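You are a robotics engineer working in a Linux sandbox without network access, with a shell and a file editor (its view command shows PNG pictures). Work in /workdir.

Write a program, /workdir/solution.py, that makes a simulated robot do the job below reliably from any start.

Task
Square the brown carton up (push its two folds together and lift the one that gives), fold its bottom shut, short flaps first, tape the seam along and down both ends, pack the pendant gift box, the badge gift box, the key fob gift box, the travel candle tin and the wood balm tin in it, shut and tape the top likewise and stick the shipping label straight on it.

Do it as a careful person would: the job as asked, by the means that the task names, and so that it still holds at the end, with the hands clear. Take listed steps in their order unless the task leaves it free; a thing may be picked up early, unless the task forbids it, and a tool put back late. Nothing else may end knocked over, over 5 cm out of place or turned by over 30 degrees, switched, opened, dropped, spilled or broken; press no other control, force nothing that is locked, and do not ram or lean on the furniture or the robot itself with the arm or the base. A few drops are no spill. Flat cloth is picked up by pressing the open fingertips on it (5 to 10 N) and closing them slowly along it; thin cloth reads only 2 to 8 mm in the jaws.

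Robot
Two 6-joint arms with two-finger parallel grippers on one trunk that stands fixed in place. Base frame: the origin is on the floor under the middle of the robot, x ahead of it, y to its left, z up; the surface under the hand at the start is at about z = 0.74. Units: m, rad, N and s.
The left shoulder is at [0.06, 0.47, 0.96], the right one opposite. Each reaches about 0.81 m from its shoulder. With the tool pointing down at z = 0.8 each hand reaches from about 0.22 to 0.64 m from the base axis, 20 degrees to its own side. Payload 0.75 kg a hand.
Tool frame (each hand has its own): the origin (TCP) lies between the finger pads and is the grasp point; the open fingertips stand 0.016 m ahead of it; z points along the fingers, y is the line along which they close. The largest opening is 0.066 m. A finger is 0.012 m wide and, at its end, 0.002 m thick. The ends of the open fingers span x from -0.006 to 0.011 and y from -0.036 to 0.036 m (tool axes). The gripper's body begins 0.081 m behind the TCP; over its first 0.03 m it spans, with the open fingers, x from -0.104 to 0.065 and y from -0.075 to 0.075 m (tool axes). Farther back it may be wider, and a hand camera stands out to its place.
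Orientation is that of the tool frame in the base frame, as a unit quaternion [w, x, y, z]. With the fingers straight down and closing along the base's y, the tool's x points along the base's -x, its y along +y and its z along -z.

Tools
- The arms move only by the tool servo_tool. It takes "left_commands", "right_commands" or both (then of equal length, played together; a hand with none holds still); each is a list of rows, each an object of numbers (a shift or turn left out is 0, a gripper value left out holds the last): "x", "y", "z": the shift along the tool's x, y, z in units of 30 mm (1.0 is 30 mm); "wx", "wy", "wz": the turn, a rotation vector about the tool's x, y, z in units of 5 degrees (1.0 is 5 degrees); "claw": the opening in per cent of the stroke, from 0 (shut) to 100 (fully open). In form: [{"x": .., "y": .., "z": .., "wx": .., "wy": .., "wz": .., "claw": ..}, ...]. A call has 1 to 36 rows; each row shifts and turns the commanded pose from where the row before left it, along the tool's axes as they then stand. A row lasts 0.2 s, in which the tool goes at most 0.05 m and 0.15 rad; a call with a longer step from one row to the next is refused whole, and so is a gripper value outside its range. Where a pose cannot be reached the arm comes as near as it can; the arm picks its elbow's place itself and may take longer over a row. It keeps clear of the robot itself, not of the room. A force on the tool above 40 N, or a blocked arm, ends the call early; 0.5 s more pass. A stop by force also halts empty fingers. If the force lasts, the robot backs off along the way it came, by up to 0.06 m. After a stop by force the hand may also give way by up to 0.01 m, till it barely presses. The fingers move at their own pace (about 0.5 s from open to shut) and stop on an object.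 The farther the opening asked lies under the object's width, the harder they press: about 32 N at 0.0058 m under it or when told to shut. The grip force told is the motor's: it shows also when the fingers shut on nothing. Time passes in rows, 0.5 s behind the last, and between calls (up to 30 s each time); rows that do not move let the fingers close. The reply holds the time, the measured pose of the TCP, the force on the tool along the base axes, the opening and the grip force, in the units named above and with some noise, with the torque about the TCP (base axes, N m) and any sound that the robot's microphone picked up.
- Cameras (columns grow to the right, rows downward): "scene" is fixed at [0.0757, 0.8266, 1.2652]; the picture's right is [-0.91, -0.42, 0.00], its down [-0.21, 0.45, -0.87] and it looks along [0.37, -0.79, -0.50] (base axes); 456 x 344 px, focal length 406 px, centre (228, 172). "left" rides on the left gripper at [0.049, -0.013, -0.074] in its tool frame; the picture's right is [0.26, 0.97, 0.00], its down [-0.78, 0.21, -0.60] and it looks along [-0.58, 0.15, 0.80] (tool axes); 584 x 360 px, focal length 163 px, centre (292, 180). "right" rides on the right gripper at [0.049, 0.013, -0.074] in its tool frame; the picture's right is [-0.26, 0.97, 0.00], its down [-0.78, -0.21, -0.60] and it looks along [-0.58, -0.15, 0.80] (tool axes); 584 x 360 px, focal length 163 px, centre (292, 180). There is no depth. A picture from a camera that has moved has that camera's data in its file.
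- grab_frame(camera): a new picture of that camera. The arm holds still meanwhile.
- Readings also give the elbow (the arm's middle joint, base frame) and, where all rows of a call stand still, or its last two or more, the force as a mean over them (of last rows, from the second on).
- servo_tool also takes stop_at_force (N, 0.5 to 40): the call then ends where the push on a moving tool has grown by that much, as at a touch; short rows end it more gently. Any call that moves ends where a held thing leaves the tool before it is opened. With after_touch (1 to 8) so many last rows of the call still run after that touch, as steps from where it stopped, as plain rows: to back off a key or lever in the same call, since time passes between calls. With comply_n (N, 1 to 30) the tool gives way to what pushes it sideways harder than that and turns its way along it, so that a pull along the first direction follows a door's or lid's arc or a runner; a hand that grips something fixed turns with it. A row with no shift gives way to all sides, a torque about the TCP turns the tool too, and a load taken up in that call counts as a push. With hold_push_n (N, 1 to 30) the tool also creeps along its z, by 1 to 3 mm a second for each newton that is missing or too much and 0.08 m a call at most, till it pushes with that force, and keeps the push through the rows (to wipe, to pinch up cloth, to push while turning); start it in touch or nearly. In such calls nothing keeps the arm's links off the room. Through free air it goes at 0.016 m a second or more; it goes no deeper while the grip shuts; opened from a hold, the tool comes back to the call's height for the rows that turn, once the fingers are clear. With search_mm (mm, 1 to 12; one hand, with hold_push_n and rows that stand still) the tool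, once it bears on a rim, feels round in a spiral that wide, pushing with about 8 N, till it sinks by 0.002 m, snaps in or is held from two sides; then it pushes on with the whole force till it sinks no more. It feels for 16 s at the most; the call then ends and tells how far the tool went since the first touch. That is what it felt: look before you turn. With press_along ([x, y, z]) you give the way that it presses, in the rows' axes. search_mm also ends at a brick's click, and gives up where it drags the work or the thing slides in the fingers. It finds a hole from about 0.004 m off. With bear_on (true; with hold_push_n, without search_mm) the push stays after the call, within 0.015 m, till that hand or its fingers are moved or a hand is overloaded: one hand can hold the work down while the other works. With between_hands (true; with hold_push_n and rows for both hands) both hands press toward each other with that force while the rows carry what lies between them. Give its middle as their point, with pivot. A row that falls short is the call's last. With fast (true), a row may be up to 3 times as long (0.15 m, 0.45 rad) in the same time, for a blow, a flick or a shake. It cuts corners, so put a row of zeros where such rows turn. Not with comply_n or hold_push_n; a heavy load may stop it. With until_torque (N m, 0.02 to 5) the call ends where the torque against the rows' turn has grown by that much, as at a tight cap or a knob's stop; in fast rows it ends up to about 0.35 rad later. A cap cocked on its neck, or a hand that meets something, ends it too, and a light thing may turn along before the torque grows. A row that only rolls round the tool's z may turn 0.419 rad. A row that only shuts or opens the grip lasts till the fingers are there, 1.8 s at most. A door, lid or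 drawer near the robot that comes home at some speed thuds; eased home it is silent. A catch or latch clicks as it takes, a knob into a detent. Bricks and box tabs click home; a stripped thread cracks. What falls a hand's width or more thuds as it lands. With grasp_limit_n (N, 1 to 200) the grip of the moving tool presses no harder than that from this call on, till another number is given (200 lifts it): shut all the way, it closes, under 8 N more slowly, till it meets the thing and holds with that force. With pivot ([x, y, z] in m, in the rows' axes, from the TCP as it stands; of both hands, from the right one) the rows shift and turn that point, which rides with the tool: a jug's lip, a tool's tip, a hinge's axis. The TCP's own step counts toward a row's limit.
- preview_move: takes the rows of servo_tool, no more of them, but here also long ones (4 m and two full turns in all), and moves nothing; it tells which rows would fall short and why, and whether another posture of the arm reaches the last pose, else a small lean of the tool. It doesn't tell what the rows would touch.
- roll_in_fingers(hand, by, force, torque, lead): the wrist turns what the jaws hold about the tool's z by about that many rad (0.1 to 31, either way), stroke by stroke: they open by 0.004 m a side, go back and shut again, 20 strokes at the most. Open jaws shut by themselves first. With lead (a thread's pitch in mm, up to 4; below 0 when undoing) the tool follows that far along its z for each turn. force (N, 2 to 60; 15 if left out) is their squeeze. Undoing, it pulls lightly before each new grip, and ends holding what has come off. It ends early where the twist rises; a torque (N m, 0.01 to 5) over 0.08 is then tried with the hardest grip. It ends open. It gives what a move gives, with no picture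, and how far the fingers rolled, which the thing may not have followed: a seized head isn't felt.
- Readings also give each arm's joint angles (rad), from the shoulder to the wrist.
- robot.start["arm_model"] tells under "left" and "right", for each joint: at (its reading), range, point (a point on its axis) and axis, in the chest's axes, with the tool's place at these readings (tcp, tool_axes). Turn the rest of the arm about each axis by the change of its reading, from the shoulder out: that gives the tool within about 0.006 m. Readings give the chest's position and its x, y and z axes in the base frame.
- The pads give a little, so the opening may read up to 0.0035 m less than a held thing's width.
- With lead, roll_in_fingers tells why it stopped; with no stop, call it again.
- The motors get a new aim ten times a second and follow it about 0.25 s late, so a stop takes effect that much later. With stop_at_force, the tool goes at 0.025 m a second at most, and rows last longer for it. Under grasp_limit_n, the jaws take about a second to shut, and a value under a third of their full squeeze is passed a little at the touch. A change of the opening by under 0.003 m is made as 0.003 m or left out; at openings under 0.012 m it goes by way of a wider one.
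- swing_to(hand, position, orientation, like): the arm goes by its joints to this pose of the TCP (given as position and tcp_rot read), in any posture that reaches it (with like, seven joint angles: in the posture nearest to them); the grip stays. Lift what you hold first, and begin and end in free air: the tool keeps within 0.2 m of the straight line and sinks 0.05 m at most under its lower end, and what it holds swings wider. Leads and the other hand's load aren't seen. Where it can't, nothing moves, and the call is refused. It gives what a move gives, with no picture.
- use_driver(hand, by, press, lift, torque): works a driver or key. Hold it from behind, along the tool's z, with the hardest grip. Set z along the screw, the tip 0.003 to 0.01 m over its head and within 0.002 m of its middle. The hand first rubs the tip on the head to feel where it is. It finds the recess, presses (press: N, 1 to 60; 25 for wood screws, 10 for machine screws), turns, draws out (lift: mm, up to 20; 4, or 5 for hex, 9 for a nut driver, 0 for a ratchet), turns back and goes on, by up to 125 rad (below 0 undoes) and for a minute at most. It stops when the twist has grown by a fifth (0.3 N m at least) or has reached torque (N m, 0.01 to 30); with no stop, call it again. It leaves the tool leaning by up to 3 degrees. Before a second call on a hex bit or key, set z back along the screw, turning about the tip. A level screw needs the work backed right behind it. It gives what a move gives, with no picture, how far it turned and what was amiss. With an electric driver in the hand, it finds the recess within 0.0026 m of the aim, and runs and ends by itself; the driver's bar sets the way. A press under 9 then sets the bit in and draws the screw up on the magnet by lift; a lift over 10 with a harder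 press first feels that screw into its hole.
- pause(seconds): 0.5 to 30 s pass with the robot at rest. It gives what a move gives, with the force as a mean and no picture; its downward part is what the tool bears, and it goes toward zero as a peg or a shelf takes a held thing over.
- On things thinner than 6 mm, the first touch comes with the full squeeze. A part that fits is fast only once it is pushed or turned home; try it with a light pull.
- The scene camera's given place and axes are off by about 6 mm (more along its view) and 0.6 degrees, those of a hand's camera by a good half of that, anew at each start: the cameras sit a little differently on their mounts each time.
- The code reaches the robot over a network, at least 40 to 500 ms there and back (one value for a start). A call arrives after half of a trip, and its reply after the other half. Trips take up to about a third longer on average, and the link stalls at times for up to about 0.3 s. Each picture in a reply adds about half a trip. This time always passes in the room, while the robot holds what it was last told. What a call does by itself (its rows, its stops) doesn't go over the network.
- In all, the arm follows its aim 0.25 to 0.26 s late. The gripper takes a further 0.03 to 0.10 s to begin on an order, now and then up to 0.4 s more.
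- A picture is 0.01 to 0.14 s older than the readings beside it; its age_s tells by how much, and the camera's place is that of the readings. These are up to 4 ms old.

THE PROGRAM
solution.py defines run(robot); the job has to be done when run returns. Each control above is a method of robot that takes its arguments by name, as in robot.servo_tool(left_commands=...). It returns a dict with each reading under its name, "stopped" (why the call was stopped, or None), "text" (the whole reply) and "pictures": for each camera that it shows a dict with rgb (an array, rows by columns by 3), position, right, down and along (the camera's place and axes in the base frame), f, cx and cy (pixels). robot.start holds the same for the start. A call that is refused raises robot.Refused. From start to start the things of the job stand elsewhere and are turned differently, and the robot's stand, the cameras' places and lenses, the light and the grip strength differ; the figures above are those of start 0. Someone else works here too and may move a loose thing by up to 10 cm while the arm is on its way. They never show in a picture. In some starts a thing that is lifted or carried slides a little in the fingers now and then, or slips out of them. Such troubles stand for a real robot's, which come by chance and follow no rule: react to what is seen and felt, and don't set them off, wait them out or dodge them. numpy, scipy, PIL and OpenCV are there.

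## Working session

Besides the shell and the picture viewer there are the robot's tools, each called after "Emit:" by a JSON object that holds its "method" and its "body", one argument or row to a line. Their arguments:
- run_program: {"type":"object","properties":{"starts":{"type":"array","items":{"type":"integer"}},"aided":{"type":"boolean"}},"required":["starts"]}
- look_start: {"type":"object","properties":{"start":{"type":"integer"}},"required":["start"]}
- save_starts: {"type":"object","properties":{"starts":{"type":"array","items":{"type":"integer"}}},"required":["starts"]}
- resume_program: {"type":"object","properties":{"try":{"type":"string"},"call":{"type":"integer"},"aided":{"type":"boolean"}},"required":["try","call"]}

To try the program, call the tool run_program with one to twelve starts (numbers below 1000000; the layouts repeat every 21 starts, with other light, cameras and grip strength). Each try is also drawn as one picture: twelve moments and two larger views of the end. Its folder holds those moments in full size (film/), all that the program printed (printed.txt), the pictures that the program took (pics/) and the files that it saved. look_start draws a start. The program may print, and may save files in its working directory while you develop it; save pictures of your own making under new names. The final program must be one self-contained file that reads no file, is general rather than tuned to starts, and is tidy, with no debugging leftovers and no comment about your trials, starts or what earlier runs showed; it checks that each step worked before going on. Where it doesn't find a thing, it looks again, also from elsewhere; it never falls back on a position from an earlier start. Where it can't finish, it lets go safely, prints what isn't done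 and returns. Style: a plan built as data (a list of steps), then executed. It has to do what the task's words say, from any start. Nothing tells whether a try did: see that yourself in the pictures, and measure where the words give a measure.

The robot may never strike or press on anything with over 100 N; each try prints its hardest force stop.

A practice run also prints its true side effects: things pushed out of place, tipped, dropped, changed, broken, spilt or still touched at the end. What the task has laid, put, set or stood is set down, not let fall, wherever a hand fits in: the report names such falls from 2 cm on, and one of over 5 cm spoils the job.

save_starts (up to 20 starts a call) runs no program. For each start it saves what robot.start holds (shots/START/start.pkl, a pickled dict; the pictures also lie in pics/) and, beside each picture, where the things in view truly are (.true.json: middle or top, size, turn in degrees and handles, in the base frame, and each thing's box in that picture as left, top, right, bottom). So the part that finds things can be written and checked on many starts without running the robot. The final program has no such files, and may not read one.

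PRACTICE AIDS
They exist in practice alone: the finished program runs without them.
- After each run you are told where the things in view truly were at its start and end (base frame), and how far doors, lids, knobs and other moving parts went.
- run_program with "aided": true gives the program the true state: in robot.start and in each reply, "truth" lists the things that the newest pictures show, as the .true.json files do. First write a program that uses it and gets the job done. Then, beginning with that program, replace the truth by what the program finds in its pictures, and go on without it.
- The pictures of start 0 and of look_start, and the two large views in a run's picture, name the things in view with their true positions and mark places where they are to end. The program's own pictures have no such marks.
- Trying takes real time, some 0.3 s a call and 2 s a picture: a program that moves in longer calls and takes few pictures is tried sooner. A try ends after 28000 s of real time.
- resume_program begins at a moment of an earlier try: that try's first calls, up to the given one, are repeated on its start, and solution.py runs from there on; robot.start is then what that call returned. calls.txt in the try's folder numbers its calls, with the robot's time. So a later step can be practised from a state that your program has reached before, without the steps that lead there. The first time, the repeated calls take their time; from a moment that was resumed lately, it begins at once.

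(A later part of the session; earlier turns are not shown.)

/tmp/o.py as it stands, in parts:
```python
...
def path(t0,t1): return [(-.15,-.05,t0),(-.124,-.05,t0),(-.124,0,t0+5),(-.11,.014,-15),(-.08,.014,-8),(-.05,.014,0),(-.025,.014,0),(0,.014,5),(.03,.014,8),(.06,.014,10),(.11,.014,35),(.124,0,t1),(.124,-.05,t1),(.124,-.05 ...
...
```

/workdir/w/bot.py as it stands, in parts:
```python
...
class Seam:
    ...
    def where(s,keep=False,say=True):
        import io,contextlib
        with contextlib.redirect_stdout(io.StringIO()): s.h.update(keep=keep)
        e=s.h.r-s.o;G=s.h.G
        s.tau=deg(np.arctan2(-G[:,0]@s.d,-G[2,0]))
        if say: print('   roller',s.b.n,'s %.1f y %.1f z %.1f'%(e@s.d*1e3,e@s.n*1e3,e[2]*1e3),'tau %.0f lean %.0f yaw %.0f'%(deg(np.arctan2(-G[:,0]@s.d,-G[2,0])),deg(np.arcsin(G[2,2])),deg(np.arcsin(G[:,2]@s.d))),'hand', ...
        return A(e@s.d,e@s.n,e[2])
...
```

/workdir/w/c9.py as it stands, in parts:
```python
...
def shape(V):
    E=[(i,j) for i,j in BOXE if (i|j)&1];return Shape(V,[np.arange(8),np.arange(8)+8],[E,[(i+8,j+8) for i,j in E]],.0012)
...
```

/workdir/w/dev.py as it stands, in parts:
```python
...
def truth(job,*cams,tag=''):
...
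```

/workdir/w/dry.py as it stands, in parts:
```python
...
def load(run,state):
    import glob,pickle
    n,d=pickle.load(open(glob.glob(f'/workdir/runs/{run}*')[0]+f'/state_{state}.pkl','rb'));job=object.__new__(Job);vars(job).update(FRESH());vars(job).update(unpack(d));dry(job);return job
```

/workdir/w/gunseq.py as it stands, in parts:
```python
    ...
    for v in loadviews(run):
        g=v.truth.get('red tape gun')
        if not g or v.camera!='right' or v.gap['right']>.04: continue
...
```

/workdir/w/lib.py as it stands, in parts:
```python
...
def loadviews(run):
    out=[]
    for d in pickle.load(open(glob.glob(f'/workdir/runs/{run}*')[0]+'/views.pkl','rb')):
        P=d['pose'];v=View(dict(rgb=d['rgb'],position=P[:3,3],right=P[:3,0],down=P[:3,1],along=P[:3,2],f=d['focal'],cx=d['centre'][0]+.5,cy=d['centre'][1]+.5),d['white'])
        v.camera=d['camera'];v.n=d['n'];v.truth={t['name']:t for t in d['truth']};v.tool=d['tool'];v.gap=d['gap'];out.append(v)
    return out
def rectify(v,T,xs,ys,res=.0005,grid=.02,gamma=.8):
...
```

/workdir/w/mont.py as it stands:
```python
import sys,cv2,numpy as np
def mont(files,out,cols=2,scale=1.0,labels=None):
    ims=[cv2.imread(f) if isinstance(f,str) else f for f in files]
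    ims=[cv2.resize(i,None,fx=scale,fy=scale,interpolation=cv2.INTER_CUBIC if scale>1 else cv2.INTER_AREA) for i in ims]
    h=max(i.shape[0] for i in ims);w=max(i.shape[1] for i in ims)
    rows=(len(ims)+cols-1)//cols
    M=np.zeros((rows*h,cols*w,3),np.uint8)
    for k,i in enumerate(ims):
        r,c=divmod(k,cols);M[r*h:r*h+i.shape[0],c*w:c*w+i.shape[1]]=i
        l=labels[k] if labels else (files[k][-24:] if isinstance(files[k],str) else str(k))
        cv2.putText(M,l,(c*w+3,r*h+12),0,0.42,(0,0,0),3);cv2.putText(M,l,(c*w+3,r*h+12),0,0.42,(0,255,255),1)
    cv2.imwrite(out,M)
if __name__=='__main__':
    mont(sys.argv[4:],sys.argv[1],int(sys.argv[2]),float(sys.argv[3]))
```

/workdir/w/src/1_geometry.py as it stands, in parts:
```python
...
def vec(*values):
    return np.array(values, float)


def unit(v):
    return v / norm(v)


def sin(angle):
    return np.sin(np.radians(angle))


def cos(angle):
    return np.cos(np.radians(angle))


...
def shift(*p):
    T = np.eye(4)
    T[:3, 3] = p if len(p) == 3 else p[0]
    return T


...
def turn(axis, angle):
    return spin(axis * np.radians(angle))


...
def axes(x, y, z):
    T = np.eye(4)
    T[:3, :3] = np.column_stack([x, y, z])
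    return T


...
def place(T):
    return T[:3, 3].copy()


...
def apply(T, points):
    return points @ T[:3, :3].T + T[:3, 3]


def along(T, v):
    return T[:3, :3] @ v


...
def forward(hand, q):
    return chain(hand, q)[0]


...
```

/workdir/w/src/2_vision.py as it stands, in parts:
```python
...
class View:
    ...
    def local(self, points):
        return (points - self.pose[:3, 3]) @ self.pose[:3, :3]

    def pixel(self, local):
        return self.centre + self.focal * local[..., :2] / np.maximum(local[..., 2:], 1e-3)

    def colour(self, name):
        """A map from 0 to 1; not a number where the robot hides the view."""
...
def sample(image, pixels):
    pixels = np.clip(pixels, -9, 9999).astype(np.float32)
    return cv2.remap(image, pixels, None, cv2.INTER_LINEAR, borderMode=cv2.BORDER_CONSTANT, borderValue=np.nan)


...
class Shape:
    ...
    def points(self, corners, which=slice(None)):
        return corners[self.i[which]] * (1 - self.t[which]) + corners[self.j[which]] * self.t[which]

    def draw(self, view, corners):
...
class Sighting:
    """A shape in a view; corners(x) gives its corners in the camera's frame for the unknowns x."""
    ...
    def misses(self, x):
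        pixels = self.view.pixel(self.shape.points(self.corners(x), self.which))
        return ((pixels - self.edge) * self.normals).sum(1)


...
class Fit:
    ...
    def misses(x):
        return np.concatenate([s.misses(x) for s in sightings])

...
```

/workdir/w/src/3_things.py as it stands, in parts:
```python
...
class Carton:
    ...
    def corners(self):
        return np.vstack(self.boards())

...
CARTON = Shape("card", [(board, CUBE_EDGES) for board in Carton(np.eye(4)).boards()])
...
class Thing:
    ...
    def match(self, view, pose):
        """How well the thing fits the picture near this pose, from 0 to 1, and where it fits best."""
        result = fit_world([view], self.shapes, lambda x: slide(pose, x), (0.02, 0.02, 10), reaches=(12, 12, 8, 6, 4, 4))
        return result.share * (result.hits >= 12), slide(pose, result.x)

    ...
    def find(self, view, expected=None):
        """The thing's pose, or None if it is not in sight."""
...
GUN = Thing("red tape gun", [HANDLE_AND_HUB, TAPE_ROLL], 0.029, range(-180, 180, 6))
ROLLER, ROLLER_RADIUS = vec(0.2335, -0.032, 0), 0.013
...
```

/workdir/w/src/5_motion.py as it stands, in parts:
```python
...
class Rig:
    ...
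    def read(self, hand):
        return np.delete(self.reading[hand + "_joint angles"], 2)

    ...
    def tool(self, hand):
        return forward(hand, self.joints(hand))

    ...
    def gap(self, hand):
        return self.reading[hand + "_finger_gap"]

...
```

```bash
cd /workdir; cat > w/mc.py <<'E'
exec(open('/workdir/w/lib.py').read())
import io,contextlib
PARTS={'':(0,-.076,0),'back wall':(0,.076,0),'left wall':(.11,0,0),'right wall':(-.11,0,0)}
def state(run,k):
    n,d=pickle.load(open(glob.glob(f'/workdir/runs/{run}*')[0]+f'/state_{k}.pkl','rb'));c=d['carton'];return n,Carton(c['pose'],c['squared'],c['flaps'])
def show(views,c,reach=4):
    ims=[]
    for v in views:
        s=Sighting(v,CARTON,lambda x:v.local(c.corners()));s.match(None,reach);r=s.misses(None)
        m=v.colour('card');im=(255*(v.rgb[...,::-1]/255.)**.7).astype(np.uint8)
        im2=np.where(np.isnan(m)[...,None],(90,0,0),np.nan_to_num(m)[...,None]*vec(200,200,200)).astype(np.uint8)
        C=v.local(c.corners());P=CARTON.points(C);px=v.pixel(P)
        run_=v.pixel(P+(C[CARTON.j]-C[CARTON.i])*1e-3)-px;N=np.c_[run_[:,1],-run_[:,0]]/(norm(run_,axis=1)[:,None]+1e-12)
        sd=sample(CARTON.draw(v,C),np.stack([px+1.6*N,px-1.6*N],1));w=np.where((P[:,2]>.03)&(abs(sd[:,0]-sd[:,1])>.6))[0]
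        good=set(s.which[abs(r)<2])
        for i in w:
            for I_ in(im,im2): cv2.circle(I_,tuple(px[i].round().astype(int).tolist()),1,(0,255,0) if i in good else (0,0,255),-1)
        print(v.n,v.camera,'hits',len(good),'visible',s.visible)
        x0,y0=np.maximum(px[w].min(0)-25,0).astype(int);x1,y1=(px[w].max(0)+25).astype(int)
        for I_ in(im,im2):
            cr=I_[y0:y1,x0:x1];k=min(400/cr.shape[1],300/cr.shape[0]);cr=cv2.resize(cr,None,fx=k,fy=k);o=np.zeros((300,400,3),np.uint8);o[:cr.shape[0],:cr.shape[1]]=cr[:300,:400];ims.append(o if v.camera=='scene' else o[::-1,::-1].copy())
    return ims[::2]+ims[1::2]
if __name__=='__main__' and len(sys.argv)>2:
    n,c=state(sys.argv[1],sys.argv[2]);V=[v for v in loadviews(sys.argv[1]) if v.n<=n][-3:]
    mont(show(V,c),'/workdir/w/a.png',3,1,['']*6)
E
python3 w/mc.py 089_start8 9
```

```text
262 left hits 153 visible 205
263 right hits 78 visible 151
264 scene hits 282 visible 311
```

View /workdir/w/a.png

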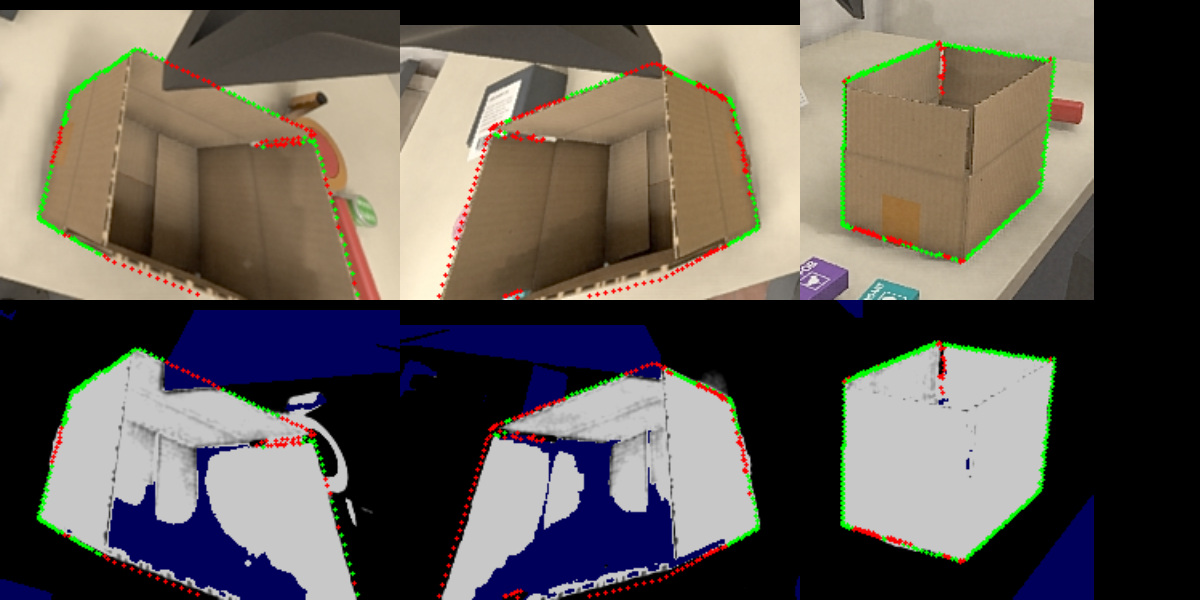

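```bash
cd /workdir; python3 - <<'E'
exec(open('/workdir/w/lib.py').read())
V=loadviews('089_start0')
c=[v for v in V if v.camera=='right' and 'red tape gun' in v.truth and v.gap['right']>.05 and v.n<130]
print([v.n for v in c])
ims=[]
for v in c:
    g=GUN.find(v)
    if g is None: continue
    print(v.n,apply(inv(g),place(v.pose)))
    ims.append((norm(apply(inv(g),place(v.pose))[:2]-vec(.22,-.01)),rectify(v,g@shift(0,0,.025),(.12,.29),(-.08,.09),res=.0004)))
ims=[i for d,i in sorted(ims,key=lambda p:p[0])[:3]]
mont(ims,'/workdir/w/a.png',3,1,['']*3)
E
```

```text
[18, 20, 22, 24, 34, 113]
20 [0.06 0.2  0.26]
22 [0.05 0.06 0.24]
24 [0.15 0.16 0.25]
34 [-0.08 -0.09  0.31]
113 [ 0.05 -0.02  0.18]
```

View /workdir/w/a.png

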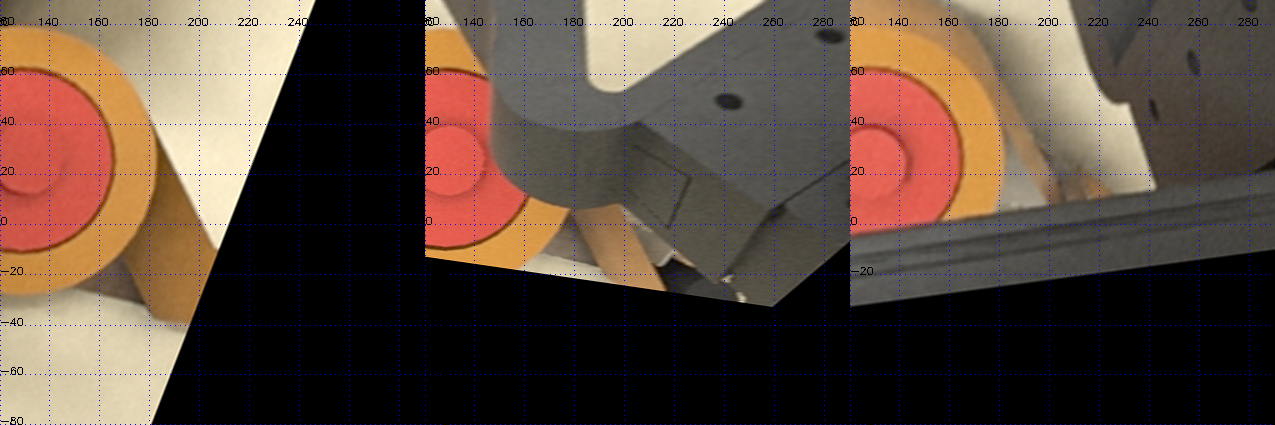

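```bash
cd /workdir; python3 - <<'E'
exec(open('/workdir/w/lib.py').read())
ims=[]
for run in ('089_start0','089_start1','089_start2','089_start3','089_start6'):
  V=loadviews(run)
  v=[v for v in V if v.n in(20,) and v.camera=='right']
  if not v: continue
  v=v[0];g=GUN.find(v)
  if g is None: continue
  px=v.pixel(v.local(apply(g,ROLLER))).astype(int)
  im=np.zeros((600,800,3),np.uint8);im[100:460,100:684]=v.rgb[...,::-1]
  ims.append(cv2.resize(im[px[1]+60:px[1]+140,px[0]+60:px[0]+140],None,fx=5,fy=5,interpolation=cv2.INTER_CUBIC))
im=cv2.imread('runs/089_start2/film/09_317s.png');print(im.shape)
ims.append(cv2.resize(im[50:170,170:290],(400,400),interpolation=cv2.INTER_CUBIC))
im=cv2.imread('runs/089_start2/film/08_256s.png')
ims.append(cv2.resize(im[20:140,130:250],(400,400),interpolation=cv2.INTER_CUBIC))
mont(ims,'/workdir/w/a.png',3,1,['']*9)
E
```

```text
(400, 640, 3)
```

View /workdir/w/a.png

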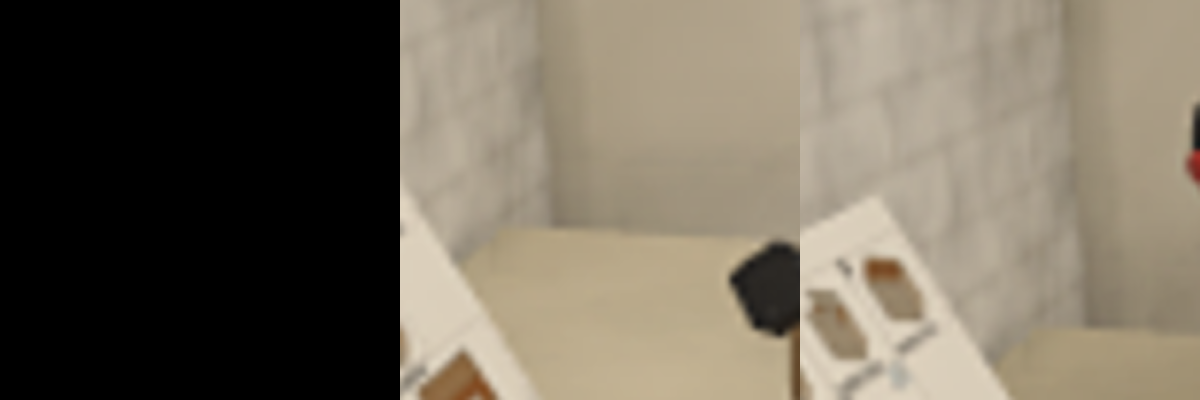

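```bash
cd /workdir; python3 - <<'E'
exec(open('/workdir/w/lib.py').read())
ims=[]
im=cv2.imread('runs/089_start2/film/09_317s.png')
ims.append(cv2.resize(im[70:210,320:460],(420,420),interpolation=cv2.INTER_CUBIC))
best=[]
for run in ('089_start0','089_start1','089_start2','089_start3','089_start6','089_start8'):
  for v in loadviews(run):
    t=v.truth.get('red tape gun')
    if not t or v.camera=='scene' or t['tilt']>3: continue
    g=shift(vec(*t['handles'][0]))@turn(Z,t['yaw']);l=v.local(apply(g,ROLLER));px=v.pixel(l)
    if l[2]>0 and 40<px[0]<540 and 40<px[1]<320 and np.mean(v.bright[int(px[1])-25:int(px[1])+25,int(px[0])-25:int(px[0])+25]>.5)>.6: best.append((l[2]/max(.2,unit(place(v.pose)-apply(g,ROLLER))[2]),run,v.n,v,g))
best.sort(key=lambda b:b[0]);print([(round(b[0],2),b[1],b[2]) for b in best[:8]])
for b in best[:2]: ims.append(rectify(b[3],b[4]@shift(0,0,.025),(.12,.288),(-.08,.088),res=.0004))
mont(ims,'/workdir/w/a.png',3,1,['']*9)
E
```

```text
[(np.float64(0.35), '089_start0', 600), (np.float64(0.39), '089_start0', 611), (np.float64(0.39), '089_start0', 624), (np.float64(0.39), '089_start0', 625), (np.float64(0.39), '089_start3', 490), (np.float64(0.39), '089_start3', 453), (np.float64(0.4), '089_start8', 416), (np.float64(0.4), '089_start8', 453)]
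```

View /workdir/w/a.png

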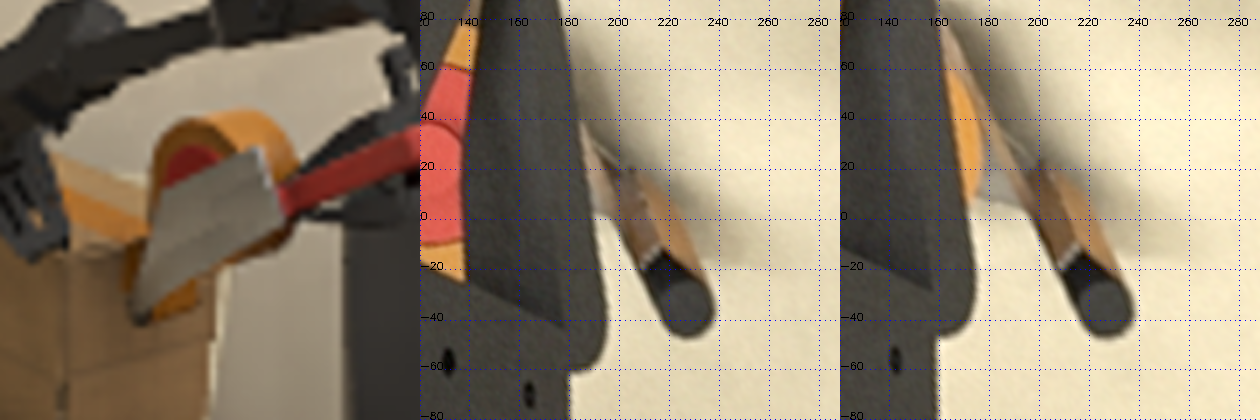

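```bash
cd /workdir; cat > w/td.py <<'E'
exec(open('/workdir/w/lib.py').read())
ims=[];lb=[]
for run in sys.argv[1:]:
    V=loadviews(run);print(run)
    for v in V:
        g=v.truth.get('red tape gun');T=v.truth
        if not g or v.camera!='right' or not .015<v.gap['right']<.04 or v.tool['right'][0,3]>.3: continue
        h,c=vec(*g['handles'][0]),vec(*g['centre']);zg=-vec(cos(46),sin(46),0)
        r=h+.2357*along(turn(zg,-18),unit(c-h));top=.9188 if r[2]>.85 else .8455
        print('  ',v.n,'depth %.0f'%((top-r[2])*1e3),end='')
    print()
    for v in V:
        T=v.truth
        if v.camera=='scene' and 'brown carton left wall' in T and 'brown carton front bottom flap' in T and T['brown carton front bottom flap']['now']>88 and T['brown carton left wall']['centre'][2]>.85 and abs(T['brown carton left wall']['centre'][0]-.34)<.02:
            W=shift(vec(*T['brown carton left wall']['centre'])+Z*.0528+vec(-.72,.69,0)*.002)@axes(-vec(cos(46),sin(46),0),Z,vec(-.72,.69,0))
            ims.append(rectify(v,W,(-.06,.06),(-.1,.02),res=.0005,grid=.02));lb.append(f'{run[4:]} {v.n}')
            if sum(l.startswith(run[4:]) for l in lb)>1: break
mont(ims,'/workdir/w/a.png',6,1,lb)
E
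python3 w/td.py 089_start0 089_start1 089_start2 089_start3 089_start6 089_start8
```

```text
089_start0
   174 depth 1   186 depth 26   195 depth 37   524 depth 2   536 depth 19   547 depth 38
089_start1
   187 depth 2   199 depth 22   208 depth 39   219 depth 57   221 depth 57   223 depth 54
089_start2
   182 depth 2   192 depth 23   202 depth 43
089_start3
   186 depth 3   195 depth 25   200 depth 39
089_start6
   181 depth 3   194 depth 27   204 depth 38   214 depth 54   217 depth 55   219 depth 55   221 depth 54
089_start8
   181 depth 1   191 depth 24   199 depth 39
```

View /workdir/w/a.png

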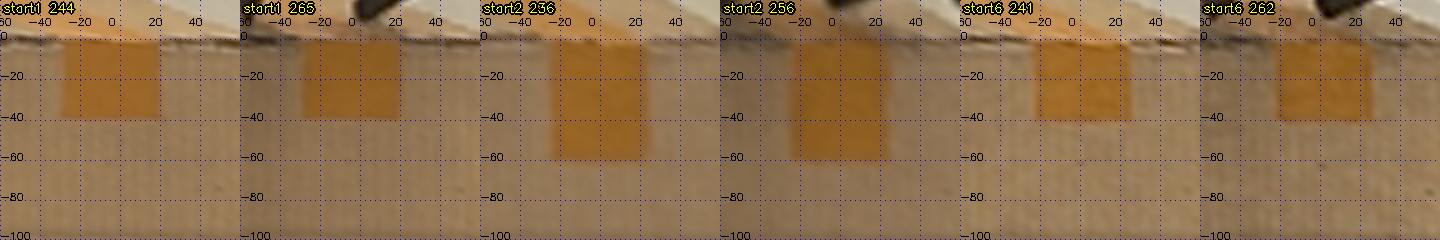

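```bash
cd /workdir; cat > w/dabs.py <<'E'
exec(open('/workdir/w/lib.py').read())
for d in sorted(sum([glob.glob(f'/workdir/runs/{r}*') for r in sys.argv[1:]],[])):
    if not os.path.exists(d+'/log.pkl'): continue
    L=[e for e in pickle.load(open(d+'/log.pkl','rb')) if e['h']=='right' and e['w']>4];o=[];k=0
    for a,b in zip(L,L[1:]):
        if norm(a['push'][:2])>.5 and norm(b['push'])<.5:
            m=place(forward('right',a['got']))-place(forward('right',a['q']));o.append('%.0f/f%.0f'%((44,25,7,5,25,44)[k%6]-m[2]*1e3,norm(a['push'])));k+=1
            if k%6==0: o.append('|')
    print(os.path.basename(d),*o)
E
python3 w/dabs.py 08
```

```text
080_start14
081_start14 40/f9 27/f9 5/f9
082_start4 50/f9 32/f9 14/f9 5/f9 29/f9 45/f9 |
083_start4 51/f9 27/f3 14/f3 4/f5 28/f3 49/f3 |
084_start4 52/f3 34/f3 14/f1 4/f5 25/f3 49/f3 | 51/f3 28/f3 14/f1 5/f1 29/f3 45/f1 |
085_start4
086_start4
087_start4
088_start4 52/f4 34/f1 9/f3 6/f4 31/f4 43/f3 |
089_start0 52/f3 31/f1 12/f3 10/f5 25/f3 49/f3 | 51/f3 32/f3 13/f3 2/f5 27/f4 50/f4 |
089_start1 51/f3 33/f1 15/f3 2/f5 24/f4 50/f9 |
089_start2 50/f1 30/f3 15/f1 5/f4 29/f4 43/f3 |
089_start3 51/f3 30/f3 15/f1 7/f5 28/f1 48/f3 |
089_start6 50/f3 31/f1 15/f3 7/f6 25/f3 53/f9 |
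089_start8 52/f3 25/f2 12/f3 7/f4 25/f3 51/f3 |
```

```bash
cd /workdir; ls w; ls *.md w/*.md 2>/dev/null; grep -l "rip" runs/*/printed.txt | xargs -n1 dirname | xargs -n1 basename | tr '\n' ' '; for r in 064 066 068; do echo; echo == $r; grep -E "rip|snap|^   G" runs/${r}_*/printed.txt | cut -c1-110 | tail -22; done
```

```text
a.png
b.png
base.py
bot.py
c.png
c1.py
c2.py
c3.py
c4.py
c5.py
c6.py
c7.py
c8.py
c9.py
camfit.pkl
dabs.py
dev.py
dry.py
g.py
gunseq.py
lg.py
lib.py
mc.py
mk.py
mk.sh
mont.py
r.py
rect.py
rep.py
s1.py
s2.py
s3.py
seq.py
src
stiff.py
t1.py
t2.py
t3.py
t4.py
td.py
truth.py
v.py
vis.py
003_start4 030_start14 039_start14 040_start14 045_start14 046_start14 047_start14 068_start14 069_start14 070_start14 071_start14 072_start14 081_start14 087_start4 089_start1 089_start2 089_start6 
== 064

== 066
   G 126  roller [ -49.2 -300.6 -149.8] est-true [7.3 2.3 0. ] tau 90 lean 90 yaw -0 miss [-0.6 -0.3 -0.1] F [

== 068
   G 139  at 2,-130,-43 e-t 3,1,-1 t-58 l-1 y-1 miss 1,1,3 F 0,0,-2 g21.8
   G 142  at 2,-132,-46 e-t 2,2,-1 t-58 l-0 y0 miss 1,-0,-0 F -2,1,-2 g21.8
    # 143 heard: rip
   G 144  at 3,-128,-53 e-t 1,3,5 t-57 l-0 y1 miss -0,-2,-1 F 7,-16,-6 g22.0
   G 146  at 2,-128,-50 e-t 3,9,17 t-53 l-1 y-1 miss 2,3,2 F 1,-7,-8 g23.2
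   G 148  at 2,-129,-43 e-t 3,9,20 t-52 l-1 y-1 miss 2,2,-1 F 1,-6,-10 g23.2
    # 149 heard: rip
   G 150  at -2,-129,-32 e-t 7,10,20 t-51 l-1 y-2 miss 2,4,-0 F 2,-5,-10 g23.2
   G 152  at -1,-130,-25 e-t 7,11,23 t-51 l-1 y-2 miss 2,3,0 F 0,-6,-10 g23.2
    # 153 heard: rip
   G 154  at -7,-129,-18 e-t 12,16,18 t-38 l0 y-5 miss 1,6,-6 F 9,-13,-6 g23.3
   G 156  at -12,-131,-12 e-t 15,23,11 t-13 l2 y-8 miss -2,8,-11 F 9,-9,-4 g23.3
   G 158  at -6,-127,-3 e-t 5,19,1 t10 l2 y-1 miss -5,1,-14 F 10,-4,-1 g22.9
   G 161  at -5,-127,-2 e-t 3,22,-1 t17 l2 y-1 miss -7,-17,-16 F 10,-6,-2 g22.9
    # 162 heard: rip
   G 163  at -17,-114,11 e-t 17,27,-7 t23 l7 y-7 miss -4,-29,-9 F 7,-7,-0 g24.5
   G 165  at -15,-59,15 e-t 19,39,-3 t20 l6 y-6 miss -0,9,-1 F -6,-2,-1 g25.0
   G 167  at -14,-31,15 e-t 18,38,-4 t20 l6 y-6 miss 1,5,-2 F -6,-2,1 g24.6
   G 168  at -14,-31,15 e-t 18,35,-5 t20 l6 y-6 miss 1,5,-2 F -6,-2,1 g24.6
```

```bash
cd /workdir; for r in 070 071 072; do echo; echo == $r; grep -E "rip|snap|^   G" runs/${r}_*/printed.txt | sed -E 's/ +/ /g; s/e-t [-0-9,]+ //; s/miss.* g/g/; s/ l-?[0-9]+ y-?[0-9]+//; s/# [0-9]+ heard://; s/^ G//' | tr '\n' ';' | cut -c1-2200; done; grep -n "FIRST_WALL =\|LAST_WALL =" runs/07[0-9]*/solution.py | cut -c1-190 | awk -F: '!s[$3]++'
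```

```text
== 070
  rip;  rip; 177 at 4,-58,13 t-2 g21.8;  rip; 179 at 3,-23,13 t-2 g21.8;  rip; 181 at 2,12,13 t-2 g21.8;  rip; 189 at 0,47,13 t1 g21.8;  rip; 191 at -1,81,13 t4 g21.8;  rip; 193 at -10,122,3 t7 g21.8; 196 at -3,132,3 t63 g21.8; 202 at 2,131,-9 t65 g21.8;  rip; 210 at -1,125,-20 t61 g22.6; 214 at -3,138,-39 t61 g22.6;  rip; 222 at 0,125,-43 t61 g22.7; 227 at 1,142,-59 t60 g22.8; 237 at -1,127,-69 t58 g23.8;

== 071
left_grip_force: 16.4;right_grip_force: 20.8; 198 at -9,136,-117 t53 g23.8; 200 at 2,142,-32 t54 g23.8; 202 at 2,142,-31 t50 g23.8; 204 at 3,141,-32 t49 g23.8; 206 at 7,126,-36 t46 g23.8; 208 at 6,125,-34 t43 g23.8; 210 at 6,127,-35 t39 g23.8; 212 at 6,127,-35 t35 g23.8; 214 at 6,129,-34 t31 g23.8;  snap; 217 at 4,152,65 t31 g23.8; 228 at -15,-290,-150 t90 g45.8;

== 072
  rip; 136 f3 at 3,-128,-52 t-55 g21.8;  rip; 147 f3 at 4,-128,-33 t-61 g22.0;  rip; 156 f3 at 6,-128,-14 t-63 g22.0;  rip; 164 at 2,-100,13 t-0 g21.8;  rip, rip, rip; 166 at 3,-1,13 t-1 g21.8;  rip; 179 at 3,-16,13 t-1 g21.8;  rip, rip, rip, rip; 181 at 2,98,14 t10 g21.8;  rip; 198 f8 at 3,126,-16 t53 g23.5;  rip; 210 f4 at -6,127,-34 t59 g23.6; 224 f8 at -3,127,-57 t57 g25.2; 228 cut0 at -5,144,-68 t30 g25.2; 230 cut1 at -4,143,-67 t30 g25.2; 232 cut2 at -4,141,-66 t30 g25.2; 234 cut3 at -4,142,-66 t30 g25.2; 236 cut4 at -5,141,-65 t30 g25.2; 238 cut5 at -4,137,-64 t31 g25.2;  snap;l0.34 r0.41 l0.34 r0.35 l0.36 r0.36 l0.39 rnan l0.44 rnan l0.47 rnan l0.50 rnan l0.53 rnan l0.55 rnan l0.56 rnan l0.59 rnan l0.54 l0.51 l0.02  rip; 287 f3 at 7,-131,-52 t-55 g21.8;  rip; 297 f3 at 6,-131,-34 t-61 g21.8;  rip; 306 f3 at 6,-130,-16 t-63 g21.8;  rip; 316 at 3,-102,13 t0 g21.8;  rip, rip, rip; 318 at -0,-2,13 t-0 g21.8; 329 at 5,-18,13 t-0 g21.8;  rip, rip, rip; 331 at 1,96,14 t10 g21.8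; 347 f8 at 2,124,-67 t53 g23.9;  snap; 351 cut0 at -2,151,-75 t25 g23.9; 401 f8 at -13,-270,-53 t-44 g21.8; 420 f8 at -50,-104,-18 t-64 g21.8; 435 f8 at -49,-103,-3 t-67 g21.8; 444 at -39,-95,14 t-1 g21.8; 446 at -61,6,19 t-2 g21.8; 457 at -46,-13,16 t-2 g21.8; 459 at -59,113,10 t7 g21.8; 476 f8 at -49,111,-47 t61 g22.0; 480 cut0 at -52,135,-64 t31 g22.0; 482 cut1 at -51,127,-61 t32 g22.0; 484 cut2 at -52,126,-61 t32 g22.0; 486 cut3 at -53,125,-59 t33 g22.0; 488 cut4 at -52,125,-60 t32 g22.0; 490 cut5 at -56,123,-57 t33 g22.0;
runs/072_start14/solution.py:1159:FIRST_WALL = [Spot(-END, TOP - depth, 0, lean) for depth, lean in ((0.047, -56), (0.027, -62), (0.008, -64))]
runs/072_start14/solution.py:1163:LAST_WALL = [Spot(END, TOP - depth, 180, 60) for depth in (0.004, 0.027, 0.047)]
```

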